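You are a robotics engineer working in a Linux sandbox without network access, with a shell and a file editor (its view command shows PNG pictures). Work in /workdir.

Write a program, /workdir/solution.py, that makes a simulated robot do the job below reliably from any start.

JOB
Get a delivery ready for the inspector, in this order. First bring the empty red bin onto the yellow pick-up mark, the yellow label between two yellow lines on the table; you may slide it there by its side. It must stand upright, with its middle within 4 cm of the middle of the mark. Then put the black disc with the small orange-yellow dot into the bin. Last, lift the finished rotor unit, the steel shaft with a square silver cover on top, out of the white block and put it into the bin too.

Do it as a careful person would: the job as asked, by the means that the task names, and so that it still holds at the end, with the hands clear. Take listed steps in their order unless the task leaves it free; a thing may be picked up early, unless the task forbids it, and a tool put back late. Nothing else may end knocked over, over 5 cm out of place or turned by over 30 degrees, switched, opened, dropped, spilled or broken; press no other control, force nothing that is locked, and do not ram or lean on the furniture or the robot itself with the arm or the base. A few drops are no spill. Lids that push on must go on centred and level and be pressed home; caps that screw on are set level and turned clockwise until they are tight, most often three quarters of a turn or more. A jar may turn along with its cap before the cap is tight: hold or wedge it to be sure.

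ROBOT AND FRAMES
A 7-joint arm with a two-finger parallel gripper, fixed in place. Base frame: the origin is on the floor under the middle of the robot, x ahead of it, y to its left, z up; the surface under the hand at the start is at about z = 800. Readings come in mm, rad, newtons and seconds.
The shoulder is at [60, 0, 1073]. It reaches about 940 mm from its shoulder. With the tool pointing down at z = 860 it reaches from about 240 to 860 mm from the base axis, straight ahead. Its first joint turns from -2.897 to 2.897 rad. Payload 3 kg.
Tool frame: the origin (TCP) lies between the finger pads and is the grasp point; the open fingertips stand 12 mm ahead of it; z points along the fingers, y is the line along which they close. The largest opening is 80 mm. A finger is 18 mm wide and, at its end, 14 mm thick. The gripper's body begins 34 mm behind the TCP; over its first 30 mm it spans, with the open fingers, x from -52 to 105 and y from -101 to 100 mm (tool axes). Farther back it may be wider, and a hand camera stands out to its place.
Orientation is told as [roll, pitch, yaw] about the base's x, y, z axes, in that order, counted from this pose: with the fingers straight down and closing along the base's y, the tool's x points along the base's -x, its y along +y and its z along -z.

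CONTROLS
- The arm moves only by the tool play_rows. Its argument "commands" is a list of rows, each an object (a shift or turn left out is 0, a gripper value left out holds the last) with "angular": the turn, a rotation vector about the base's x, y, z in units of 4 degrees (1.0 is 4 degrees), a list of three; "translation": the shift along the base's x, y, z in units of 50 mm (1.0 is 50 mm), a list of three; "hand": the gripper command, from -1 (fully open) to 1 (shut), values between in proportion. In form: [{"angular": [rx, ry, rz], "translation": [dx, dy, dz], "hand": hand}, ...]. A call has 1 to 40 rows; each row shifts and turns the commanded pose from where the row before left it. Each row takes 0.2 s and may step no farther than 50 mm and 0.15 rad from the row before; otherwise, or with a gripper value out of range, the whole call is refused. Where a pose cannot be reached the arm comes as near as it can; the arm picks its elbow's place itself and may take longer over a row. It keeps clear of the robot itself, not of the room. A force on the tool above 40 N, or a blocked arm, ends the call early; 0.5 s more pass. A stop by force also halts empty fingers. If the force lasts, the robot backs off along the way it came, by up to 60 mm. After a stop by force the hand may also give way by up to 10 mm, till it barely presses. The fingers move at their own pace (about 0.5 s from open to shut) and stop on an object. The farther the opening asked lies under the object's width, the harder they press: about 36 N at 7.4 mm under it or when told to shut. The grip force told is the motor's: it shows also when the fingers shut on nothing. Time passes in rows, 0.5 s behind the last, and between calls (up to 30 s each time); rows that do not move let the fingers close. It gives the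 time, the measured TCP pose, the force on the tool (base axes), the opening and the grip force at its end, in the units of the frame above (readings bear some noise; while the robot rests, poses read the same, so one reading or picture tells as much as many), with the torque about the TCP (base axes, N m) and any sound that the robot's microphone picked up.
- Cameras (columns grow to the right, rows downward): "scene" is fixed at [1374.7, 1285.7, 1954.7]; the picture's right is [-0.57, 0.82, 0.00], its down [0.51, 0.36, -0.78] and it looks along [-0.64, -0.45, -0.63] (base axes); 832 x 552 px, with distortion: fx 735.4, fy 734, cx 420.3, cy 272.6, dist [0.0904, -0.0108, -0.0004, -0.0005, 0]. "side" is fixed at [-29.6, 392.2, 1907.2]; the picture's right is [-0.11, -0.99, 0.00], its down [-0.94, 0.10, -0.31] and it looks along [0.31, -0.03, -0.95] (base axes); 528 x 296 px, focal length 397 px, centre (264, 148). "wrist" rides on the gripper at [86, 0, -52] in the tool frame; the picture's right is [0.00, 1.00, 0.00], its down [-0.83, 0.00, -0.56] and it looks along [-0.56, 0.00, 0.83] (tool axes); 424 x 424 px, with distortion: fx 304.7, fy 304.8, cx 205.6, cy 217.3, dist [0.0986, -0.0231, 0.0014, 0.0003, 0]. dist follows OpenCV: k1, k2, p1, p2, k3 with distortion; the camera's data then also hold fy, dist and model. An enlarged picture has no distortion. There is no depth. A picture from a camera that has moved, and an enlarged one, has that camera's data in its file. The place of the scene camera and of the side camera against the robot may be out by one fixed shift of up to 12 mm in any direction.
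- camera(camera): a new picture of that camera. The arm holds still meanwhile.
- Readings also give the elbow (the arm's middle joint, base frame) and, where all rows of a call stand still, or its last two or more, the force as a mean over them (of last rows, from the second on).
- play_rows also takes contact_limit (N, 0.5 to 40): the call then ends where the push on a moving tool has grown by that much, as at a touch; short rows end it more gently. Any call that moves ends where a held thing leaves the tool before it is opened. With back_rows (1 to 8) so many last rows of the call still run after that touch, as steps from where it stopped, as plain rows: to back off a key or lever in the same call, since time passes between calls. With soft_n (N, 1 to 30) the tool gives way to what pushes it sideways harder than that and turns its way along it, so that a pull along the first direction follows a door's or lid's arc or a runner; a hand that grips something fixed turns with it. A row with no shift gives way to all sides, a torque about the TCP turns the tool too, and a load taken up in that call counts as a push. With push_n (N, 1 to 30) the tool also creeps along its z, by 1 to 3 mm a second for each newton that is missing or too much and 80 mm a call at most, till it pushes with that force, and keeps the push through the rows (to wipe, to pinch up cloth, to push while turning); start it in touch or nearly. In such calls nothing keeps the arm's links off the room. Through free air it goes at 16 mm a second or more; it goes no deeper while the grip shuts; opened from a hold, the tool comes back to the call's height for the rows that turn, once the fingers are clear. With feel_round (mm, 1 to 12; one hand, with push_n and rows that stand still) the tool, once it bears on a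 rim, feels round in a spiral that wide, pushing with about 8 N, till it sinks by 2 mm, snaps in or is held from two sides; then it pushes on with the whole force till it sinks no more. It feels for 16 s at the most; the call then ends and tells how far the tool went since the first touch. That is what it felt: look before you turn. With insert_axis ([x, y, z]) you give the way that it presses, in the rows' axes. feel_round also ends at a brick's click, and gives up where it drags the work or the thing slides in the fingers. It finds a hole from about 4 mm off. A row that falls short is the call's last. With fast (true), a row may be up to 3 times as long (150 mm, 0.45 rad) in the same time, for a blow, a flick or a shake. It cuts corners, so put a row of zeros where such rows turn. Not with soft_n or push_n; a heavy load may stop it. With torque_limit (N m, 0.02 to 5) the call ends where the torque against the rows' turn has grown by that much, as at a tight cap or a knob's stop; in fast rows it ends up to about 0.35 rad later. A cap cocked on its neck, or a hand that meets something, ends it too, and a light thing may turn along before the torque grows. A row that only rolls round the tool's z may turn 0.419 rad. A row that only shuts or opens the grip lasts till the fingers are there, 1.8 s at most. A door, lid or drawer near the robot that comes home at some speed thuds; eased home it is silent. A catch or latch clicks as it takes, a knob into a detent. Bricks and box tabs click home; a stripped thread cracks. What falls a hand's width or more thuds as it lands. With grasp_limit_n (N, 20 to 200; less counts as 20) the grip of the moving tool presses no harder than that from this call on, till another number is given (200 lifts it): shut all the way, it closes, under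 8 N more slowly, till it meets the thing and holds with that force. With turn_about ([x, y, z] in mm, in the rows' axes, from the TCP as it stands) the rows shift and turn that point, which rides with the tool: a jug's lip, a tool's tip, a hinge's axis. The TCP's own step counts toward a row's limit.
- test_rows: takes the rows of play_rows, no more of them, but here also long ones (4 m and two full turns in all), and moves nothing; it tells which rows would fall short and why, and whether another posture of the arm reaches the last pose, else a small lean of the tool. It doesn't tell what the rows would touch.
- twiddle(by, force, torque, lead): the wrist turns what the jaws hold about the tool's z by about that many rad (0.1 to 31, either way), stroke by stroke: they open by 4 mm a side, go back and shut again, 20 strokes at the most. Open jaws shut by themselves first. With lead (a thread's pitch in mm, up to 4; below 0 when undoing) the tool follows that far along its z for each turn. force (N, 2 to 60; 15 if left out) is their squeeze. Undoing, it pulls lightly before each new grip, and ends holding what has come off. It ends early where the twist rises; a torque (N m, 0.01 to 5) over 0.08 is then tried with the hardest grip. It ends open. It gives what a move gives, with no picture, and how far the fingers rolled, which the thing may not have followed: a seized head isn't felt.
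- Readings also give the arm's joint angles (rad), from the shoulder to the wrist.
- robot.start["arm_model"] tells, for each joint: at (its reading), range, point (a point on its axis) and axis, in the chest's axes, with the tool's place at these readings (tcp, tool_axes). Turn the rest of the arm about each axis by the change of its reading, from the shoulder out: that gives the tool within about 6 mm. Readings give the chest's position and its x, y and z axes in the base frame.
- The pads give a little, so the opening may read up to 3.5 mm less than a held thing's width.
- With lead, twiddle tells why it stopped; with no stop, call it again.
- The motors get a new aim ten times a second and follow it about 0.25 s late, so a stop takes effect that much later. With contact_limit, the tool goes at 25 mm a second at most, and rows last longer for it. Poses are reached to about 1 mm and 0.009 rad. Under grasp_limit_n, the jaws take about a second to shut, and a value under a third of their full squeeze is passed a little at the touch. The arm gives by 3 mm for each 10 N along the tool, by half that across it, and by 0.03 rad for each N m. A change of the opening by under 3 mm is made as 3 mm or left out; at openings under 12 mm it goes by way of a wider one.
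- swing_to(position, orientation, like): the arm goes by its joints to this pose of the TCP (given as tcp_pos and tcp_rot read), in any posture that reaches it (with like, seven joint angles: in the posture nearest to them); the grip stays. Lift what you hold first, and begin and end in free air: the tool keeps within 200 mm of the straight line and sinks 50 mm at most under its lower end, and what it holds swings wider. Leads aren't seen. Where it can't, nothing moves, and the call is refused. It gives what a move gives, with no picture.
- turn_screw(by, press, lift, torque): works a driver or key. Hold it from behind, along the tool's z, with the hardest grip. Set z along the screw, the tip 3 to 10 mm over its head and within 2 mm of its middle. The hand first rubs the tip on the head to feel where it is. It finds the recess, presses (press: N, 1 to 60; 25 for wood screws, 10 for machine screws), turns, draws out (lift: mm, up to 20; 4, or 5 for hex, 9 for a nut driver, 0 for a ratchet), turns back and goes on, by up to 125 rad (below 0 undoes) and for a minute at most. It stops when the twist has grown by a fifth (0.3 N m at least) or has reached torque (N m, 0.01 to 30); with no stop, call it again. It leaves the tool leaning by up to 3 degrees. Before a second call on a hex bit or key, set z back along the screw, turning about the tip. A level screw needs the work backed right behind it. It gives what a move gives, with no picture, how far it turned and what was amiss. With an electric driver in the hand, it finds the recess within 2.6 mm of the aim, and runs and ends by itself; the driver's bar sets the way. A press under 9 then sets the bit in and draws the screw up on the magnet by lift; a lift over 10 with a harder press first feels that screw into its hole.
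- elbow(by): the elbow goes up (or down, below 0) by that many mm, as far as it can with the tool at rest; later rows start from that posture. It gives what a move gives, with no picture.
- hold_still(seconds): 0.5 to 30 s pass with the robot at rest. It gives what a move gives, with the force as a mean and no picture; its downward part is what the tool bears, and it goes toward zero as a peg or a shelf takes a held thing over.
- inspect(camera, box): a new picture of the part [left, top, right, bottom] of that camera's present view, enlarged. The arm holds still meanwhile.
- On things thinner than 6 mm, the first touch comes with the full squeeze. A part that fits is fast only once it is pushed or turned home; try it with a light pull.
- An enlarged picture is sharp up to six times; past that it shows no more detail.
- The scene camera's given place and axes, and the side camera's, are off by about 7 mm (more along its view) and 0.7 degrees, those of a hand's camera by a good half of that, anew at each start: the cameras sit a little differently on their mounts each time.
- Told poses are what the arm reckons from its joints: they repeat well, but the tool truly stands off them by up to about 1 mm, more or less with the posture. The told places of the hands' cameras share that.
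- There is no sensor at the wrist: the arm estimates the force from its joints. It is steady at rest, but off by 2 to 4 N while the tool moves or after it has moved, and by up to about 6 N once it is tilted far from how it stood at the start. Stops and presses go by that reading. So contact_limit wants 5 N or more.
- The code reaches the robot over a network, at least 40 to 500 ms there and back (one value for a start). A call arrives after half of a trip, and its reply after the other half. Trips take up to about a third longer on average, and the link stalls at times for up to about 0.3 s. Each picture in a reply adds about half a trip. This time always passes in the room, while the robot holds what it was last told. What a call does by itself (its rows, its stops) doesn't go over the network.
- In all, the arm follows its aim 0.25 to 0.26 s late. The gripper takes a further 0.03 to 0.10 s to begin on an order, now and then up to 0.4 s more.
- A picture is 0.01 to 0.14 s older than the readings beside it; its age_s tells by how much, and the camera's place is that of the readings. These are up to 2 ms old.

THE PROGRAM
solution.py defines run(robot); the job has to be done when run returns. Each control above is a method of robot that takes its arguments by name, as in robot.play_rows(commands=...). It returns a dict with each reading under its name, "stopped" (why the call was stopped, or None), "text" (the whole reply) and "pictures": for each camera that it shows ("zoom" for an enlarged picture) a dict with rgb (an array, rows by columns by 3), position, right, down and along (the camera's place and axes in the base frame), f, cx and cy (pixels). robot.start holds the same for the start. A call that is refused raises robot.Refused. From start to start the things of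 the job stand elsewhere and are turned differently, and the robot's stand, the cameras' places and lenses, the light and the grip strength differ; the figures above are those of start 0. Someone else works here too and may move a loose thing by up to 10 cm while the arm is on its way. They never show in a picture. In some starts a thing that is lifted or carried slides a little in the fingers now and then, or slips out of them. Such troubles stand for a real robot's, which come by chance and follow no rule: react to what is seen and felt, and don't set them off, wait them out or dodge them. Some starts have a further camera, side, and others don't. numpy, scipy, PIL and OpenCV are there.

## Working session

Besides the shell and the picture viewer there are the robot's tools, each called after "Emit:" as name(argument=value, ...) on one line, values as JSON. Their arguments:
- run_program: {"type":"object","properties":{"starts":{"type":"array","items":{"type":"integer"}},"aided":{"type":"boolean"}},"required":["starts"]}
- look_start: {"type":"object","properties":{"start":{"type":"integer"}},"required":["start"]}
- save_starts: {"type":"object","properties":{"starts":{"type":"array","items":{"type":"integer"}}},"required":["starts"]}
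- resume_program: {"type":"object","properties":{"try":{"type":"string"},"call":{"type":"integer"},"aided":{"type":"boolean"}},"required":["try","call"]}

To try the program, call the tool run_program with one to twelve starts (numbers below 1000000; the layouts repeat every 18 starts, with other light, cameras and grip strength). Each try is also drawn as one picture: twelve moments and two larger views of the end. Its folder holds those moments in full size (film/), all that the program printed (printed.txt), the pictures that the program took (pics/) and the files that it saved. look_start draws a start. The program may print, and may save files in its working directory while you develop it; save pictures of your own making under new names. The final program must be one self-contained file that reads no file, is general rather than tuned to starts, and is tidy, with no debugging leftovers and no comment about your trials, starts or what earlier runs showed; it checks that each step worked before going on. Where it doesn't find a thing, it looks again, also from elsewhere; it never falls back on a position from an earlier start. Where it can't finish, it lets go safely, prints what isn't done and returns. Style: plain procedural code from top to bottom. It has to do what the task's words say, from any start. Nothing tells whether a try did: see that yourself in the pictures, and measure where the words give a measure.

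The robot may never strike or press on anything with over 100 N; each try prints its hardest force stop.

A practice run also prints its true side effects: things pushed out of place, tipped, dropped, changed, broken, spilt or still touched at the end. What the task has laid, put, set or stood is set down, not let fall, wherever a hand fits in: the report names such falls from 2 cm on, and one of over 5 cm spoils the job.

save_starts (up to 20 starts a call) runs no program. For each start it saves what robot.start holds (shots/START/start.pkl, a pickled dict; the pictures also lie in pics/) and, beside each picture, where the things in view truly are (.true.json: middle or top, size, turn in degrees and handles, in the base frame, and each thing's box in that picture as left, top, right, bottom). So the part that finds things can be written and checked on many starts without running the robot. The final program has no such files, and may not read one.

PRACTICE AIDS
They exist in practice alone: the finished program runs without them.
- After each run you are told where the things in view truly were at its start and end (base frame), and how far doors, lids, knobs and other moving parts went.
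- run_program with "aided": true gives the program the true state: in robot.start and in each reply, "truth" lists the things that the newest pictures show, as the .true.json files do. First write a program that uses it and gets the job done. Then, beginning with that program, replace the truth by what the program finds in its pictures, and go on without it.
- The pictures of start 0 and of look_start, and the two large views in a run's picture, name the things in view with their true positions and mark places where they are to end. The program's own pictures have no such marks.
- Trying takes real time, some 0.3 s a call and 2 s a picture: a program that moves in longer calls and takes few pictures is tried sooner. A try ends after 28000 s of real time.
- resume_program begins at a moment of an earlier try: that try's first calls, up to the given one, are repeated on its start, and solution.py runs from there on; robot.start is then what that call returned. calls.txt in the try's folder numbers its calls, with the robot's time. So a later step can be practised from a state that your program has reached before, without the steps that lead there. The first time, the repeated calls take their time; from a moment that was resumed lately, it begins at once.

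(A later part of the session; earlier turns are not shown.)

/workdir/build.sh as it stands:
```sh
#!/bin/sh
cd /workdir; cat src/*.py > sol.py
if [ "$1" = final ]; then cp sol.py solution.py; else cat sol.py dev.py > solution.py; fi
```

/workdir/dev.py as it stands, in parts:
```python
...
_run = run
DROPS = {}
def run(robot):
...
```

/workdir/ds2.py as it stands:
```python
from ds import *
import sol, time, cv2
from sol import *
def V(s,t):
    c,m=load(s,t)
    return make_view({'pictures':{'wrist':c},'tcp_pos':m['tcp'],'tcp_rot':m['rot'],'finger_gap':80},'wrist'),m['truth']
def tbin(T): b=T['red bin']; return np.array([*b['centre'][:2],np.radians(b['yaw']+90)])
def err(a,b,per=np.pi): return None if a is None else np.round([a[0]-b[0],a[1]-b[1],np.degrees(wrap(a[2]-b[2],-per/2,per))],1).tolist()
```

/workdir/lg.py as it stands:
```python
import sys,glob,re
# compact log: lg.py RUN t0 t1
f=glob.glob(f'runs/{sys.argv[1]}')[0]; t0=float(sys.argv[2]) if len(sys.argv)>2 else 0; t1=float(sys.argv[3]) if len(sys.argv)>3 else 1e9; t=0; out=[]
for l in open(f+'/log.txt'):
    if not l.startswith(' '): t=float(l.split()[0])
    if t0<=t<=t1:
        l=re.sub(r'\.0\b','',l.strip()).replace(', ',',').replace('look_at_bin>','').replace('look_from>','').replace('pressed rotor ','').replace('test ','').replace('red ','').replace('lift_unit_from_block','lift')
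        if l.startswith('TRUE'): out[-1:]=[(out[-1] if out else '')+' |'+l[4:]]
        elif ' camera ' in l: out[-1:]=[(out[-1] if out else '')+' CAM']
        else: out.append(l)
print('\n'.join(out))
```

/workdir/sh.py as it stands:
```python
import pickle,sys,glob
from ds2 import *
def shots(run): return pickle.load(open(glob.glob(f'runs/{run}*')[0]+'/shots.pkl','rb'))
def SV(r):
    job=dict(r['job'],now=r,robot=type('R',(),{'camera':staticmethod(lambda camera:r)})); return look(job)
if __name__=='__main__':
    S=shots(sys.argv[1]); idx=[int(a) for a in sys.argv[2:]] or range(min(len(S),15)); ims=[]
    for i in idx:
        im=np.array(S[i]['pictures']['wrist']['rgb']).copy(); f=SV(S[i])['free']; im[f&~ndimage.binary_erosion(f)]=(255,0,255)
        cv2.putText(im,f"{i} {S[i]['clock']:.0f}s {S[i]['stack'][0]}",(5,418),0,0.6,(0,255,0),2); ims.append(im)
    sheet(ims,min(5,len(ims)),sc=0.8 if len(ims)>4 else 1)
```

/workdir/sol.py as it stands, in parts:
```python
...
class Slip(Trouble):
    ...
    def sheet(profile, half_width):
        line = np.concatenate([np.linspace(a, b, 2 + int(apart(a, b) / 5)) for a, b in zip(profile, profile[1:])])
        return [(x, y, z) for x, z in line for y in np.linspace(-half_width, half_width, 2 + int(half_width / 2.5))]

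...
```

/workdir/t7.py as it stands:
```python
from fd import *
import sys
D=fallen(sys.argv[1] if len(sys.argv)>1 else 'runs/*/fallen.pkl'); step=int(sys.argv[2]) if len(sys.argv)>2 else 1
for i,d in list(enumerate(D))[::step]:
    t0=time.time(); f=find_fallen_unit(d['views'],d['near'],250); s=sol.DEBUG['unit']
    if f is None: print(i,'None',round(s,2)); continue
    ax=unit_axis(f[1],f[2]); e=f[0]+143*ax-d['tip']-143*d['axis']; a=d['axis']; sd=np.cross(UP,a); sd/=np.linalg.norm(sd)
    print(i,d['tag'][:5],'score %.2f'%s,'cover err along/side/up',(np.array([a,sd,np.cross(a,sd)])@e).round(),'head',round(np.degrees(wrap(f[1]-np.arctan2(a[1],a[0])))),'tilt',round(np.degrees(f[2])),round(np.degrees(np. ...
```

View /workdir/v/a.png

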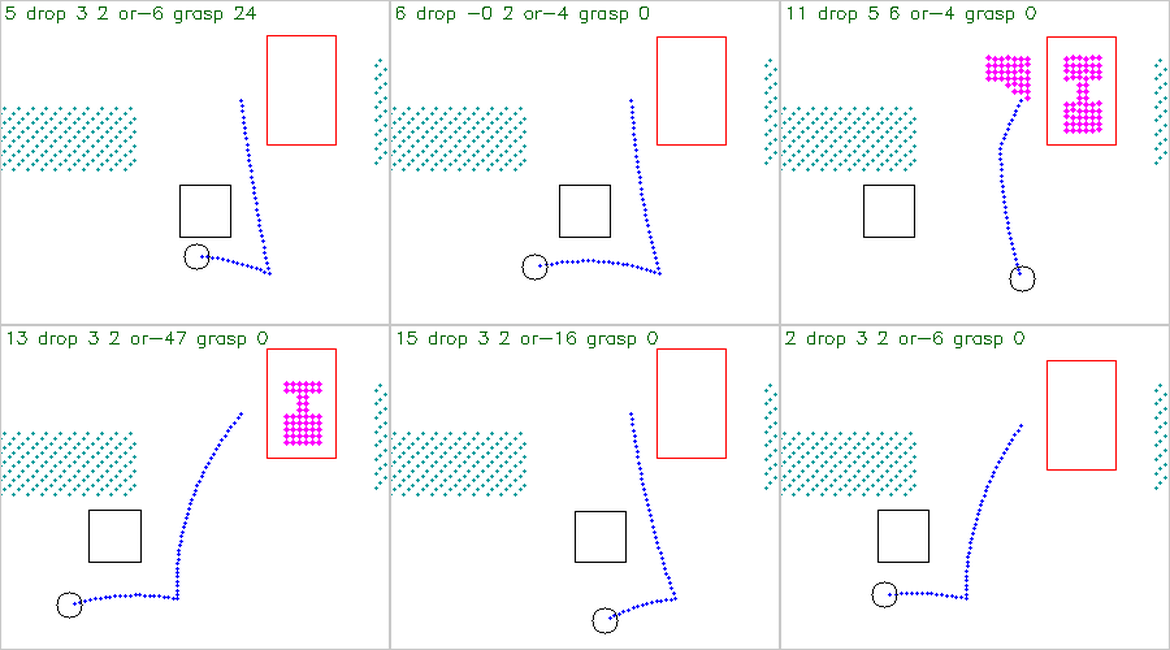

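```bash
cd /workdir
cat > drops.sh <<'E'
#!/bin/sh
cd /workdir; ./build.sh; python - "$1" <<'P'
import sys
X={0: 367, 1: 393, 2: 26, 3: 424, 4: 391, 5: 395, 6: 220, 7: 202, 8: -38, 9: 207, 10: 105, 11: -36, 12: 342, 13: 387, 14: 346, 15: 466, 16: -105, 17: 342}
D={X[k]:v for k,v in eval(sys.argv[1]).items()}
s=open('solution.py').read().replace('DROPS = {}','DROPS = '+repr(D)); open('solution.py','w').write(s)
P
E
chmod +x drops.sh; ./drops.sh "{13:[('disc','set_down',0,0.1),('unit','lay_unit',1,0.1)],1:[('disc','carry_disc',4,0.6),('unit','lay_unit',0,0.75)],4:[('unit','lay_unit',0,0.4)],3:[('unit','lay_unit',0,0.0)]}"; grep -n "^DROPS" solution.py
```

```text
1167:DROPS = {387: [('disc', 'set_down', 0, 0.1), ('unit', 'lay_unit', 1, 0.1)], 393: [('disc', 'carry_disc', 4, 0.6), ('unit', 'lay_unit', 0, 0.75)], 391: [('unit', 'lay_unit', 0, 0.4)], 424: [('unit', 'lay_unit', 0, 0.0)]}
```

Emit:
run_program(starts=[13,1,4,3,11], aided=true)

```text
start 13: the program ran to its end; ended at 241 s after 105 calls; force stops 0; side effects: test disc was dropped, not set down; test disc was let fall 10 cm into its place; picture: runs/021_start13/film.png
truly, at the start (base frame, mm): red bin middle [794.0, 172.0, 850.0], turned 2.0 degrees; yellow pick-up mark top [812.0, 40.0, 800.0], turned -90.0 degrees; test disc middle [379.0, 540.0, 806.0], turned -109.0 degrees; pressed rotor unit middle [527.0, 442.0, 886.0], turned -90.0 degrees; arbor press ram middle [710.0, -200.0, 1123.0], slid to 0.0 (shut 0.0, open 39.0); bench scale tare button middle [374.0, -128.0, 819.0], slid to -0.0 (shut 0.0, open 2.0); bench scale middle [460.0, -73.0, 809.0], turned -90.0 degrees; arbor press lever middle [716.0, -245.0, 1228.0], turned to -0.0 degrees (shut 0.0, open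 90.0)
truly, at the end (base frame, mm): red bin middle [814.0, 40.0, 850.0], turned -90.0 degrees; yellow pick-up mark top [812.0, 40.0, 800.0], turned -90.0 degrees; test disc middle [821.0, 71.0, 810.0], turned 130.0 degrees; pressed rotor unit middle [527.0, 442.0, 886.0], turned -90.0 degrees; arbor press ram middle [710.0, -200.0, 1123.0], slid to 0.0 (shut 0.0, open 39.0); red emergency stop middle [665.0, 445.0, 858.0], slid to 0.0 (shut 0.0, open 8.0); arbor press lever middle [716.0, -245.0, 1228.0], turned to -0.0 degrees (shut 0.0, open 90.0); bench scale middle [460.0, -73.0, 809.0], turned -90.0 degrees; back cover of the pressed unit middle [527.0, 442.0, 949.0], turned to 0.0 degrees (shut 0.0, open 360.0)
truly, parts that move: arbor press ram slides from 0 (shut) to 39 (open) mm: 0 at the start, 0 to 0 on the way, 0 at the end; bench scale tare button slides from 0 (shut) to 2 (open) mm: -0 at the start, -0 to -0 on the way, -0 at the end; arbor press lever turns from 0 (shut) to 90 (open) degrees: -0 at the start, -0 to -0 on the way, -0 at the end; back cover of the pressed unit turns from 0 (shut) to 360 (open) degrees: 0 at the start, 0 to 0 on the way, 0 at the end; red emergency stop slides from 0 (shut) to 8 (open) mm: 0 at the start, 0 to 0 on the way, 0 at the end; press power switch turns from 0 (shut) to 90 (open) degrees: 90 at the start, 90 to 90 on the way, 90 at the end; counter reset button slides from 0 (shut) to 4 (open) mm: -0 at the start, -0 to -0 on the way, -0 at the end; press button slides from 0 (shut) to 4 (open) mm: -0 at the start, -0 to -0 on the way, -0 at the end
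Trouble: the fingers missed the bin's wall.
Trouble: the disc slipped out of the fingers.
Trouble: the fingers missed the disc.
Trouble: the fingers missed the disc.
Trouble: the fingers missed the disc.
Trouble: the fingers missed the disc.
Trouble: the fingers missed the disc.
Not done: the disc is not in the bin; the rotor unit is not in the bin.

start 1: the program ran to its end; ended at 307 s after 127 calls; force stops 0; side effects: none; picture: runs/021_start1/film.png
truly, at the start (base frame, mm): red bin middle [676.0, 140.0, 850.0], turned -6.0 degrees; yellow pick-up mark top [812.0, -10.0, 800.0], turned -90.0 degrees; test disc middle [422.0, 553.0, 806.0], turned 146.0 degrees; pressed rotor unit middle [527.0, 424.0, 886.0], turned -90.0 degrees; back cover of the pressed unit middle [527.0, 424.0, 949.0], turned to 0.0 degrees (shut 0.0, open 360.0); bench scale middle [460.0, -91.0, 809.0], turned -90.0 degrees; bench scale tare button middle [374.0, -146.0, 819.0], slid to -0.0 (shut 0.0, open 2.0); white unit stand middle [527.0, 424.0, 834.0], turned -90.0 degrees
truly, at the end (base frame, mm): red bin middle [812.0, -12.0, 850.0], turned -90.0 degrees; yellow pick-up mark top [812.0, -10.0, 800.0], turned -90.0 degrees; test disc middle [848.0, 118.0, 805.0], turned -17.0 degrees; pressed rotor unit middle [802.0, -29.0, 831.0], turned -82.0 degrees; arbor press ram middle [710.0, -250.0, 1123.0], slid to 0.0 (shut 0.0, open 39.0); arbor press lever middle [716.0, -295.0, 1228.0], turned to -0.0 degrees (shut 0.0, open 90.0); back cover of the pressed unit middle [864.0, -29.0, 846.0], turned to 152.1 degrees (shut 0.0, open 360.0); bench scale middle [460.0, -91.0, 809.0], turned -90.0 degrees
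truly, parts that move: back cover of the pressed unit turns from 0 (shut) to 360 (open) degrees: 0 at the start, 0 to 157.1 on the way, 152.1 at the end; bench scale tare button slides from 0 (shut) to 2 (open) mm: -0 at the start, -0 to -0 on the way, -0 at the end; arbor press ram slides from 0 (shut) to 39 (open) mm: 0 at the start, 0 to 0 on the way, 0 at the end; arbor press lever turns from 0 (shut) to 90 (open) degrees: -0 at the start, -0 to -0 on the way, -0 at the end; red emergency stop slides from 0 (shut) to 8 (open) mm: 0 at the start, 0 to 0 on the way, 0 at the end; press power switch turns from 0 (shut) to 90 (open) degrees: 90 at the start, 90 to 90 on the way, 90 at the end; counter reset button slides from 0 (shut) to 4 (open) mm: -0 at the start, -0 to -0 on the way, -0 at the end; back button slides from 0 (shut) to 4 (open) mm: -0 at the start, -0 to -0 on the way, -0 at the end
Trouble: the fingers missed the bin's wall.
Trouble: the disc slipped out of the fingers.
Trouble: the hand met something above the disc.
Trouble: the unit slipped out of the fingers.
Not done: the disc fell into the bin and could not be set down by hand.

start 4: the program ran to its end; ended at 305 s after 138 calls; force stops 1, the hardest at 40 N; side effects: test disc was let fall 4 cm into its place; picture: runs/021_start4/film.png
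truly, at the start (base frame, mm): red bin middle [396.0, 246.0, 850.0], turned -15.0 degrees; yellow pick-up mark top [812.0, 40.0, 800.0], turned -90.0 degrees; test disc middle [396.0, 580.0, 806.0], turned 13.0 degrees; pressed rotor unit middle [527.0, 472.0, 886.0], turned -90.0 degrees; back cover of the pressed unit middle [527.0, 472.0, 949.0], turned to 0.0 degrees (shut 0.0, open 360.0); white unit stand middle [527.0, 472.0, 834.0], turned -90.0 degrees; red emergency stop middle [665.0, 445.0, 858.0], slid to 0.0 (shut 0.0, open 8.0); press power switch middle [626.0, 500.0, 844.0], turned to 90.0 degrees (shut 0.0, open 90.0)
truly, at the end (base frame, mm): red bin middle [805.0, 36.0, 850.0], turned -90.0 degrees; yellow pick-up mark top [812.0, 40.0, 800.0], turned -90.0 degrees; test disc middle [824.0, 66.0, 810.0], turned -1.0 degrees; pressed rotor unit middle [796.0, 21.0, 831.0], turned 178.0 degrees; arbor press ram middle [710.0, -200.0, 1123.0], slid to 0.0 (shut 0.0, open 39.0); arbor press lever middle [716.0, -245.0, 1228.0], turned to -0.0 degrees (shut 0.0, open 90.0); back cover of the pressed unit middle [857.0, 20.0, 846.0], turned to 3.3 degrees (shut 0.0, open 360.0); bench scale middle [460.0, -43.0, 809.0], turned -90.0 degrees
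truly, parts that move: back cover of the pressed unit turns from 0 (shut) to 360 (open) degrees: 0 at the start, 0 to 7.3 on the way, 3.3 at the end; red emergency stop slides from 0 (shut) to 8 (open) mm: 0 at the start, 0 to 0 on the way, 0 at the end; press power switch turns from 0 (shut) to 90 (open) degrees: 90 at the start, 90 to 90 on the way, 90 at the end; bench scale tare button slides from 0 (shut) to 2 (open) mm: -0 at the start, -0 to -0 on the way, -0 at the end; arbor press ram slides from 0 (shut) to 39 (open) mm: 0 at the start, 0 to 0 on the way, 0 at the end; counter reset button slides from 0 (shut) to 4 (open) mm: -0 at the start, -0 to -0 on the way, -0 at the end; arbor press lever turns from 0 (shut) to 90 (open) degrees: -0 at the start, -0 to -0 on the way, -0 at the end; press button slides from 0 (shut) to 4 (open) mm: -0 at the start, -0 to -0 on the way, -0 at the end
Trouble: the fingers missed the bin's wall.
Trouble: the disc slipped out of the fingers.
Trouble: the disc slipped out of the fingers.
Trouble: the disc slipped out of the fingers.
Trouble: the disc slipped out of the fingers.
Trouble: the unit slipped out of the fingers.
Trouble: there is no room for the hand at the unit.
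Not done: the disc fell into the bin and could not be set down by hand.

start 3: the program ran to its end; ended at 335 s after 169 calls; force stops 1, the hardest at 40 N; side effects: none; picture: runs/021_start3/film.png
truly, at the start (base frame, mm): red bin middle [313.0, 281.0, 850.0], turned 178.0 degrees; yellow pick-up mark top [581.0, 567.0, 800.0], turned -45.0 degrees; test disc middle [83.0, 429.0, 806.0], turned -173.0 degrees; pressed rotor unit middle [206.0, 539.0, 886.0], turned -45.0 degrees; arbor press ram middle [679.0, 326.0, 1123.0], slid to 0.0 (shut 0.0, open 39.0); arbor press lever middle [715.0, 298.0, 1228.0], turned to -0.0 degrees (shut 0.0, open 90.0); bench scale middle [523.0, 127.0, 809.0], turned -45.0 degrees; bench scale tare button middle [501.0, 28.0, 819.0], slid to -0.0 (shut 0.0, open 2.0); back cover of the pressed unit middle [206.0, 539.0, 949.0], turned to 0.0 degrees (shut 0.0, open 360.0)
truly, at the end (base frame, mm): red bin middle [584.0, 564.0, 850.0], turned 135.0 degrees; yellow pick-up mark top [581.0, 567.0, 800.0], turned -45.0 degrees; test disc middle [567.0, 585.0, 810.0], turned 100.0 degrees; pressed rotor unit middle [590.0, 543.0, 831.0], turned -127.0 degrees; arbor press ram middle [679.0, 326.0, 1123.0], slid to 0.0 (shut 0.0, open 39.0); arbor press lever middle [715.0, 298.0, 1228.0], turned to -0.0 degrees (shut 0.0, open 90.0); back cover of the pressed unit middle [634.0, 585.0, 846.0], turned to 0.9 degrees (shut 0.0, open 360.0)
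truly, parts that move: arbor press ram slides from 0 (shut) to 39 (open) mm: 0 at the start, 0 to 0 on the way, 0 at the end; arbor press lever turns from 0 (shut) to 90 (open) degrees: -0 at the start, -0 to -0 on the way, -0 at the end; bench scale tare button slides from 0 (shut) to 2 (open) mm: -0 at the start, -0 to -0 on the way, -0 at the end; back cover of the pressed unit turns from 0 (shut) to 360 (open) degrees: 0 at the start, -0.6 to 3.3 on the way, 0.9 at the end; red emergency stop slides from 0 (shut) to 8 (open) mm: 0 at the start, 0 to 0 on the way, 0 at the end; press power switch turns from 0 (shut) to 90 (open) degrees: 90 at the start, 90 to 90 on the way, 90 at the end; counter reset button slides from 0 (shut) to 4 (open) mm: -0 at the start, -0 to -0 on the way, -0 at the end; cupboard door turns from 0 (shut) to 100 (open) degrees: 0 at the start, 0 to 0 on the way, 0 at the end
Trouble: the hand met something above the disc.
Trouble: the unit is no longer where it was.
Trouble: the unit slipped out of the fingers.
Trouble: the rotor unit is nowhere to be seen.
Done: the bin is on the mark, with the disc and the unit in it.

start 11: the program ran to its end; ended at 375 s after 179 calls; force stops 0; side effects: none; picture: runs/021_start11/film.png
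truly, at the start (base frame, mm): red bin middle [310.0, 766.0, 850.0], turned -123.0 degrees; yellow pick-up mark top [546.0, 673.0, 800.0], turned -45.0 degrees; test disc middle [150.0, 459.0, 806.0], turned -71.0 degrees; pressed rotor unit middle [51.0, 765.0, 886.0], turned -45.0 degrees; back cover of the pressed unit middle [51.0, 765.0, 949.0], turned to 0.0 degrees (shut 0.0, open 360.0)
truly, at the end (base frame, mm): red bin middle [526.0, 653.0, 850.0], turned 136.0 degrees; yellow pick-up mark top [546.0, 673.0, 800.0], turned -45.0 degrees; test disc middle [513.0, 683.0, 809.0], turned -74.0 degrees; pressed rotor unit middle [51.0, 765.0, 886.0], turned -45.0 degrees; bench scale tare button middle [346.0, 254.0, 819.0], slid to -0.0 (shut 0.0, open 2.0); bench scale middle [368.0, 354.0, 809.0], turned -45.0 degrees; gauge measure button middle [575.0, 55.0, 842.0], slid to -0.0 (shut 0.0, open 4.0)
truly, parts that move: back cover of the pressed unit turns from 0 (shut) to 360 (open) degrees: 0 at the start, 0 to 0 on the way, 0 at the end; arbor press ram slides from 0 (shut) to 39 (open) mm: 0 at the start, 0 to 0 on the way, 0 at the end; red emergency stop slides from 0 (shut) to 8 (open) mm: 0 at the start, 0 to 0 on the way, 0 at the end; press power switch turns from 0 (shut) to 90 (open) degrees: 90 at the start, 90 to 90 on the way, 90 at the end; counter reset button slides from 0 (shut) to 4 (open) mm: -0 at the start, -0 to -0 on the way, -0 at the end; bench scale tare button slides from 0 (shut) to 2 (open) mm: -0 at the start, -0 to -0 on the way, -0 at the end; arbor press lever turns from 0 (shut) to 90 (open) degrees: -0 at the start, -0 to -0 on the way, -0 at the end; press button slides from 0 (shut) to 4 (open) mm: -0 at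 the start, -0 to -0 on the way, -0 at the end
Trouble: the disc slipped out of the fingers.
Trouble: the disc slipped out of the fingers.
Trouble: the disc slipped out of the fingers.
Trouble: the fingers missed the disc.
Trouble: the fingers missed the disc.
Trouble: the fingers missed the disc.
Trouble: the fingers missed the disc.
Trouble: the fingers missed the disc.
Not done: the disc is not in the bin; the rotor unit is not in the bin.
```

```bash
cd /workdir; sed -i "s/replace('lift_unit_from_block','lift')/replace('lift_unit_from_block','lift').replace('next_step>','').replace('put_disc>','').replace('put_unit>','').replace('look_down_on>','').replace('carry_disc_into_bin','carry').replace('locate_','L')/; s/^print(.*/print('\\\\n'.join(l[:190] for l in out if not (('travel' in l or 'rise' in l) and '|' not in l and 'row' not in l and 'CAM' not in l)))/" lg.py; python lg.py 021_start13 75 135; echo; python lg.py 021_start11 120 215
```

```text
79.3 Lbin>travel 12 p[689,32,1176] F[1.5,-0.6,-2.2] g80.1/0 CAM
87 Ldisc>travel 25 p[345,563,1058] F[0.3,2,-0.7] g80.1/0 CAM
95.5 pick_disc 4 p[380,541,870] F[-1,-1,-1.2] g80.1/0
98.7 pick_disc>feel_to 12 p[379,540,814] F[0.4,0.5,-1.5] g80.1/0
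100.6 pick_disc>grasp 1 p[379,540,814] F[0.4,0.4,-1.8] g58.8/39
103.8 carry>rise 10 p[379,540,925] F[1.1,-1.1,-3.5] g58.8/39 | disc [379,540,917] -109 0
105.5 carry>rise 3 p[379,540,1015] F[-1.4,0.8,-2.1] g58.8/39 | disc [379,540,1007] -109 0
112.5 carry 30 p[795,173,1015] F[-0.7,0.9,-4.1] g58.8/39 | disc [795,173,1006] 132 2 CAM | disc [796,172,1007] 132 2
114.6 carry 2 p[795,170,937] F[0.8,-1.9,-3.3] g58.8/39 | disc [795,170,928] 131 2
116.6 carry 5 p[819,72,935] F[0.1,-0.6,-4.8] g58.8/39 | disc [819,73,926] 131 2
DROP
121.2 carry>set_down>feel_to 1 p[818,71,925] F[-0.1,-0.8,-2.2] g0/19 | disc [821,71,810] 130 0
126.5 Lbin>travel 14 p[690,34,1174] F[-1.9,-1.9,-1] g80.1/0 CAM
131.6 Ldisc>travel 17 p[772,110,1059] F[0.8,-3,0] g80.1/0 CAM

120.5 pick_disc>grasp 1 p[146,507,814] F[0.3,0.4,0.1] g58.7/23
123.3 carry>rise 10 p[146,507,925] F[-0.5,-0.2,-3.4] g58.7/23 | disc [145,505,917] -133 0
124.5 carry>rise 3 p[146,507,1015] F[0.6,-0.5,-2.5] g58.7/23 | disc [145,505,1006] -133 0
128.2 carry 16 p[388,706,1015] F[-0.5,-0.3,1.2] g0/18 row 15: the held thing left the tool; the commande  heard: thud | disc [315,703,804] 31 178
131.8 Lbin>travel 15 p[454,549,1177] F[-0.9,0.4,-0.6] g79.7/0 | disc [285,684,804] 31 178 CAM | disc [284,683,804] 31 178
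136.6 Ldisc>travel 18 p[324,671,1059] F[-0.8,0.4,1.9] g79.7/0 | disc [246,658,804] 31 178 CAM | disc [245,657,804] 31 178
138.5 Ldisc>travel 4 p[203,670,1057] F[-0.1,0.9,2.1] g79.7/0 | disc [230,648,804] 30 178 CAM | disc [229,647,804] 30 178
143.8 pick_disc>travel 21 p[231,649,1016] F[0.2,0.1,0.9] g79.7/0 | disc [187,619,804] 30 178
145.3 pick_disc 4 p[229,648,870] F[0.5,-0.5,0.7] g79.7/0 | disc [175,612,804] 30 178
148.3 pick_disc>feel_to 12 p[229,649,814] F[1.1,0.5,0.4] g79.7/0 | disc [149,596,804] 30 178
149.5 pick_disc>grasp 1 p[229,649,814] F[1,0.5,0.5] g0/18 | disc [139,590,804] 29 178
150.8 pick_disc>release 1 p[229,649,814] F[0.9,0.4,0.6] g79.9/0 | disc [129,583,804] 29 178
153.4 let_go>rise 10 p[229,648,924] F[0.1,0.3,0.9] g79.9/0 | disc [107,570,804] 29 178
154.6 let_go>rise 3 p[230,648,1015] F[1.2,1,0.1] g79.9/0 | disc [97,563,804] 29 178
156.8 Lbin>travel 8 p[452,550,1178] F[0,1.2,0] g79.9/0 | disc [78,552,804] 29 178 CAM | disc [77,551,804] 29 178
162.1 Ldisc>travel 20 p[189,659,1057] F[0.1,0.4,-0.4] g79.9/0 | disc [39,528,805] 28 177 CAM
164.5 Ldisc>search>travel 7 p[146,494,1230] F[-1,1.5,0.8] g79.9/0 CAM
166.8 Ldisc>travel 6 p[-6,528,1059] F[0.2,0,2] g79.9/0 CAM
173.9 pick_disc 4 p[38,530,870] F[0.5,-0.3,0.6] g79.9/0
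176.9 pick_disc>feel_to 12 p[40,530,815] F[0.8,1.3,-0.1] g79.9/0
178.4 pick_disc>grasp 1 p[40,530,815] F[1,1.3,0] g59.6/23
181.2 carry>rise 10 p[40,530,925] F[-0.5,0.2,-2.2] g59.6/23 | disc [39,528,915] 28 177
182.5 carry>rise 3 p[39,530,1015] F[-0.1,1.3,-2.7] g59.6/22 | disc [39,528,1005] 28 177
186.8 carry 18 p[419,726,1015] F[-0.4,-0.4,-2.2] g59.5/23 | disc [419,727,1004] -76 169 CAM | disc [420,727,1004] -76 169
188.2 carry 2 p[420,726,936] F[-1,0.1,-0.8] g59.5/23 | disc [420,727,925] -76 169
189.9 carry 5 p[514,683,936] F[-0.5,-0.1,-1.1] g59.5/23 | disc [514,685,925] -76 169
194.5 carry>set_down>feel_to 20 p[516,683,840] F[-0.6,0.4,1.1] g59.5/23 | disc [516,684,829] -76 168
197.1 carry>set_down>feel_to 10 p[516,683,823] F[-0.3,0.6,2.6] g59.5/23 | disc [516,685,812] -75 171
198.5 release 3 p[515,683,823] F[0.2,-0.1,4.3] g72.1/0 | bin [526,653,850] 136 0 | disc [513,683,809] -74 177
205.8 Lbin>travel 15 p[453,549,1177] F[0.6,0.6,-1.7] g79.9/0 CAM
210.3 Ldisc>travel 17 p[424,623,1058] F[0.3,0.4,2.5] g79.9/0 CAM
212.6 Ldisc>search>travel 7 p[302,440,1229] F[1.2,1,-0.2] g79.9/0 CAM
```

```bash
cd /workdir; python lg.py 021_start13 131 160; echo; python lg.py 021_start11 212 250; echo;  python lg.py 021_start1 95 175; python - <<'E'
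from sh import *
ims=[]
for run,ts in (('021_start13',(131.6,)),('021_start11',(138.5,210.3))):
    for r in shots(run):
        if any(abs(r['clock']-t)<.05 for t in ts): ims.append(np.array(r['pictures']['wrist']['rgb']))
sheet(ims,3)
E
```

```text
131.6 Ldisc>travel 17 p[772,110,1059] F[0.8,-3,0] g80.1/0 CAM
136.2 pick_disc 24 p[777,103,1051] F[0,-2.6,0.2] g80.1/0  REACH
138.4 pick_disc>feel_to 40 p[772,101,1042] F[1.1,-1.8,-0.8] g80.1/0  REACH
140.1 pick_disc>feel_to 40 p[770,99,1036] F[0,-2.6,-1.2] g80.1/0  REACH
141.4 pick_disc>feel_to 9 p[769,98,1033] F[0.6,-2.3,-0.4] g80.1/0  REACH
143.2 pick_disc>grasp 1 p[769,98,1033] F[0.6,-2.3,-0.4] g0/30
145.2 pick_disc>release 1 p[769,98,1033] F[0.6,-2.4,-0.5] g79.4/0
148.6 Lbin>travel 12 p[690,35,1175] F[0,-0.9,-2.9] g79.4/0 CAM
153.9 Ldisc>travel 17 p[772,110,1060] F[1.4,-0.6,-1.8] g79.4/0 CAM
158.8 pick_disc 26 p[778,104,1053] F[1.7,-1.9,-0.7] g79.4/0  REACH

212.6 Ldisc>search>travel 7 p[302,440,1229] F[1.2,1,-0.2] g79.9/0 CAM
217.1 Ldisc>search>travel 17 p[300,360,1245] F[-0.2,1.4,1.2] g79.9/0 CAM
222.3 Ldisc>search>travel 21 p[62,502,1228] F[-0.2,0.2,2.2] g79.9/0 CAM
226.7 Ldisc>search>travel 17 p[97,432,1245] F[0.1,1.2,-0.5] g79.9/0 CAM
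230.1 Ldisc>search>travel 12 p[483,270,1228] F[-0.8,1.6,0.9] g79.9/0 CAM
232.6 Ldisc>travel 8 p[284,334,1060] F[-0.5,0.5,1.6] g79.9/0 CAM
234.6 Ldisc>search>travel 5 p[348,411,1229] F[-0.2,0.7,0.7] g79.9/0 CAM
239 Ldisc>search>travel 17 p[338,333,1244] F[-0.6,1.8,0.2] g79.9/0 CAM
244.2 Ldisc>search>travel 21 p[114,498,1229] F[-0.3,0.5,2.6] g79.9/0 CAM
248.6 Ldisc>search>travel 17 p[145,426,1244] F[-1.1,1.3,0.4] g79.9/0 CAM

97.2 pick_disc>feel_to 12 p[423,553,813] F[-1.1,1,1.7] g79.7/0
99 pick_disc>grasp 1 p[423,554,813] F[-1,1.8,1.5] g59.4/34 | disc [422,554,806] 146 0
102.1 carry>rise 10 p[422,554,924] F[-0.4,0.6,-4.3] g59.4/33 | disc [421,554,917] 146 0
103.6 carry>rise 3 p[422,554,1015] F[-0.3,0.4,-3.7] g59.4/34 | disc [422,554,1008] 146 0
111.2 carry 27 p[790,121,1016] F[0.5,0.2,-2.4] g59.4/34 | disc [790,122,1008] 55 2 CAM | disc [790,121,1008] 55 2
113.2 carry 2 p[790,120,936] F[-1,1.2,-1.5] g59.4/34 | disc [790,121,929] 55 2
DROP
119.2 carry 1 p[805,61,936] F[0,1.8,-1] g0/26 | disc [805,63,906] 55 0
124.1 Lbin>travel 13 p[688,-8,1176] F[-0.1,1,-0.6] g80/0 CAM
129.4 Ldisc>travel 18 p[774,101,1060] F[1.5,0.2,-1.2] g80/0 CAM
134.9 pick_disc 3 p[804,85,925] F[0.8,0.7,-0.7] g80/0
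140.4 pick_disc>feel_to 23 p[804,85,824] F[-0.8,1.7,0.4] g80/0 row 23: TOUCH; the commanded pose now lies on the | bin [813,-11,850] -89 0 | disc [794,76,830] 12 79
141.7 pick_disc>feel_to 2 p[804,85,823] F[1.3,0.5,0.6] g80/0 row 2: TOUCH; the commanded pose now lies on the r | disc [795,76,830] 11 78
150.1 Lbin>travel 13 p[687,-7,1176] F[0.2,1.1,-1.9] g80/0 CAM
155.3 Ldisc>travel 18 p[771,121,1060] F[1.4,0.2,-0.8] g80/0 CAM
161.5 Lbin>travel 18 p[687,-9,1174] F[0.1,-0.1,0.1] g80/0 CAM
165.5 lift>travel 12 p[525,374,1090] F[0.1,0.2,0.7] g49.9/0 CAM
167.8 lift 2 p[525,322,1068] F[0.8,0.2,-0.2] g49.9/0
171.4 lift 13 p[525,330,1009] F[-0.8,0.7,-1.4] g49.9/0
172.9 lift 3 p[526,346,948] F[-1.9,0.3,0] g49.9/0
```

```bash
cd /workdir && ls && wc -l src/*.py && cat build.sh drops.sh && cat src/a_base.py src/b_pictures.py
```

```text
body.py
body_collect.py
body_unit1.py
body_unitD.py
build.sh
dev.py
drops.sh
ds.py
ds2.py
fd.py
lg.py
lib.py
lst.py
mont.py
mounts.pkl
pics
rep.py
runs
sh.py
shots
sol.py
solution.py
src
src_bak1
start0
t1.py
t2.py
t3.py
t4.py
t5.py
t6.py
t7.py
t8.py
v
x1.py
x2.py
x3.py
x4.py
   96 src/a_base.py
   82 src/b_pictures.py
   71 src/c_bin.py
  203 src/d_things.py
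  181 src/e_motion.py
  135 src/f_look.py
  312 src/g_steps.py
   82 src/h_job.py
 1162 total
#!/bin/sh
cd /workdir; cat src/*.py > sol.py
if [ "$1" = final ]; then cp sol.py solution.py; else cat sol.py dev.py > solution.py; fi
#!/bin/sh
cd /workdir; ./build.sh; python - "$1" <<'P'
import sys
X={0: 367, 1: 393, 2: 26, 3: 424, 4: 391, 5: 395, 6: 220, 7: 202, 8: -38, 9: 207, 10: 105, 11: -36, 12: 342, 13: 387, 14: 346, 15: 466, 16: -105, 17: 342}
D={X[k]:v for k,v in eval(sys.argv[1]).items()}
s=open('solution.py').read().replace('DROPS = {}','DROPS = '+repr(D)); open('solution.py','w').write(s)
P
"""Put the red bin on the pick-up mark, then the dotted disc and the rotor unit into it.

Lengths are in mm, angles in rad, places in the robot's base frame.
"""
from collections import Counter
from functools import cache
from itertools import product

import cv2
import numpy as np
from scipy import ndimage
from scipy.optimize import least_squares
from scipy.spatial import cKDTree
from scipy.spatial.transform import Rotation

TABLE = 800.0
UP = np.array([0.0, 0.0, 1.0])
QUARTER = np.pi / 2

# The robot.
SHOULDER = np.array([60.0, 0.0, 1073.0])
TOOL_DOWN = np.diag([-1.0, 1.0, -1.0])
CAMERA_PLACE = np.array([86.0, 0.0, -52.0])
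CAMERA_TILT = np.radians(34)
WRIST_LENGTH, WRIST_OFFSET, ARM_LENGTH = 207.0, 88.0, 712.0
YAW_RANGE = (-2.07, 3.65)
TRAVEL_HEIGHT, UNIT_TRAVEL_HEIGHT = 215.0, 245.0

# The things; heights count from the table.
BIN_HALF = np.array([117.5, 75.0])
BIN_HEIGHT, BIN_WALL, BIN_FLOOR, BIN_CORNER = 100.0, 4.0, 4.0, 7.0
MARK_PATCHES = [(0, 0, 50, 10), (-97, 0, 5, 70), (97, 0, 5, 70)]
DISC_RADIUS, DISC_HEIGHT, DOT_RADIUS, DOT_CIRCLE = 29.5, 10.0, 4.0, 20.0
BLOCK_HALF, BLOCK_HEIGHT = 55.0, 68.0
COVER_HALF, COVER_FLAT, COVER_LOW, COVER_TOP = 38.0, 25.0, 140.0, 158.0
UNIT_CORE = 93.0

# The grips.
PINCH_OPENING, DISC_OPENING, UNIT_OPENING = 44.0, 72.0, 50.0
PINCH_HEIGHT = 75.0
UNIT_GRIP, UNIT_LENGTH, TIP_RADIUS = 33.0, 143.0, 7.5
CARRY_TILT, LANDING_TILT, LYING_TILT = np.radians([48, 57, 75])


class Trouble(Exception):
    """A step did not go as planned."""


class Slip(Trouble):
    """A held thing left the fingers."""


# ---------------------------------------------------------------- geometry

def heading(angle):
    return np.array([np.cos(angle), np.sin(angle), 0.0])


def wrap(angle, lowest=-np.pi, period=2 * np.pi):
    return (angle - lowest) % period + lowest


def turn(vector):
    return Rotation.from_rotvec(vector).as_matrix()


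def bearing(point):
    return np.arctan2(point[1] - SHOULDER[1], point[0] - SHOULDER[0])


def radius(point):
    return np.hypot(point[0] - SHOULDER[0], point[1] - SHOULDER[1])


def apart(a, b):
    return np.hypot(a[0] - b[0], a[1] - b[1])


def to_base(spot, points):
    """A spot is (x, y, yaw) on the table; points are given in its axes."""
    return np.asarray(points, float) @ turn(UP * spot[2]).T + [spot[0], spot[1], TABLE]


def to_spot(spot, points):
    return (np.asarray(points, float) - [spot[0], spot[1], TABLE]) @ turn(UP * spot[2])


def tool_pose(reply):
    return np.array(reply["tcp_pos"], float), Rotation.from_euler("xyz", reply["tcp_rot"]).as_matrix() @ TOOL_DOWN


def aim(yaw, toward=0.0, lean=0.0):
    """Tool axes for fingers that point down and lean toward a heading; the camera trails the yaw."""
    return turn(lean * heading(toward - QUARTER)) @ turn(UP * yaw) @ TOOL_DOWN


# ---------------------------------------------------------------- pictures

def make_view(reply, camera):
    """A picture with its camera's data, and the pixels that the hand or its load may hide."""
    picture = reply["pictures"][camera]
    view = {"rgb": np.asarray(picture["rgb"], np.float32)[..., :3],
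            "place": np.array(picture["position"], float),
            "axes": np.array([picture["right"], picture["down"], picture["along"]], float).T,
            "focal": np.array([picture["f"], picture.get("fy", picture["f"])], float),
            "centre": np.array([picture["cx"], picture["cy"]], float),
            "dist": np.array(picture.get("dist", np.zeros(5)), float)}
    rows, columns = np.indices(view["rgb"].shape[:2])
    view["free"] = np.ones(rows.shape, bool)
    if camera == "wrist":
        place, axes = tool_pose(reply)
        ray = rays(view, np.stack([columns, rows], -1)) @ view["axes"].T @ axes
        at_fingers = CAMERA_PLACE - ray * (CAMERA_PLACE[0] / np.minimum(ray[..., :1], -1e-3))
        between = (np.abs(at_fingers[..., 1]) < 24) & (reply["finger_gap"] > 75)
        view["free"] = (at_fingers[..., 2] > (26 if reply["finger_gap"] > 75 else 56)) | between
    return view


def corrected(view, mount):
    """The view with its camera shifted and turned by mount, in the camera's own axes."""
    return dict(view, place=view["place"] + view["axes"] @ mount[:3], axes=view["axes"] @ turn(mount[3:6]))


def rays(view, pixels):
    """The rays through pixels, in the camera's axes, at depth 1."""
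    bent = (np.asarray(pixels, float) - view["centre"]) / view["focal"]
    flat = cv2.undistortPoints(bent.reshape(-1, 1, 2), np.eye(3), view["dist"]).reshape(bent.shape)
    return np.concatenate([flat, np.ones_like(flat[..., :1])], -1)


def on_level(view, pixels, height):
    ray = rays(view, pixels) @ view["axes"].T
    return view["place"] + ray * ((TABLE + height - view["place"][2]) / np.minimum(ray[..., 2:], -1e-3))


def flatten(view, points):
    local = (points - view["place"]) @ view["axes"]
    return local[..., :2] / np.maximum(local[..., 2:], 5.0)


def project(view, points):
    flat = np.clip(flatten(view, points), -1.3, 1.3)
    x, y = flat[..., 0], flat[..., 1]
    k1, k2, p1, p2, k3 = view["dist"]
    r2 = x * x + y * y
    swell = 1 + r2 * (k1 + r2 * (k2 + r2 * k3))
    bent = np.stack([x * swell + 2 * p1 * x * y + p2 * (r2 + 2 * x * x),
                     y * swell + 2 * p2 * x * y + p1 * (r2 + 2 * y * y)], -1)
    return bent * view["focal"] + view["centre"]


def sample(image, pixels):
    """The image's values at an array of pixels with two leading axes; zero outside it."""
    return cv2.remap(image.astype(np.float32), pixels.astype(np.float32), None, cv2.INTER_LINEAR)


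def ground(middle, half, step, height=0.0):
    """A square grid of points on a level."""
    ticks = np.arange(-half, half + step / 2, step)
    x, y = np.meshgrid(middle[0] + ticks, middle[1] + ticks)
    return np.stack([x, y, np.full_like(x, TABLE + height)], -1)


def colours(view):
    """Red, green and blue, smoothed a little."""
    return cv2.GaussianBlur(view["rgb"], (0, 0), 0.7).transpose(2, 0, 1)


def red_mask(view):
    r, g, b = colours(view)
    return (r - g > 0.13 * (r + g) + 3) & (g - b < 0.4 * (r - b) + 3)


def yellow_mask(view):
    r, g, b = colours(view)
    return (np.minimum(r, g) - b > 0.16 * (r + g) / 2 + 8) & (g > 0.62 * r)
```

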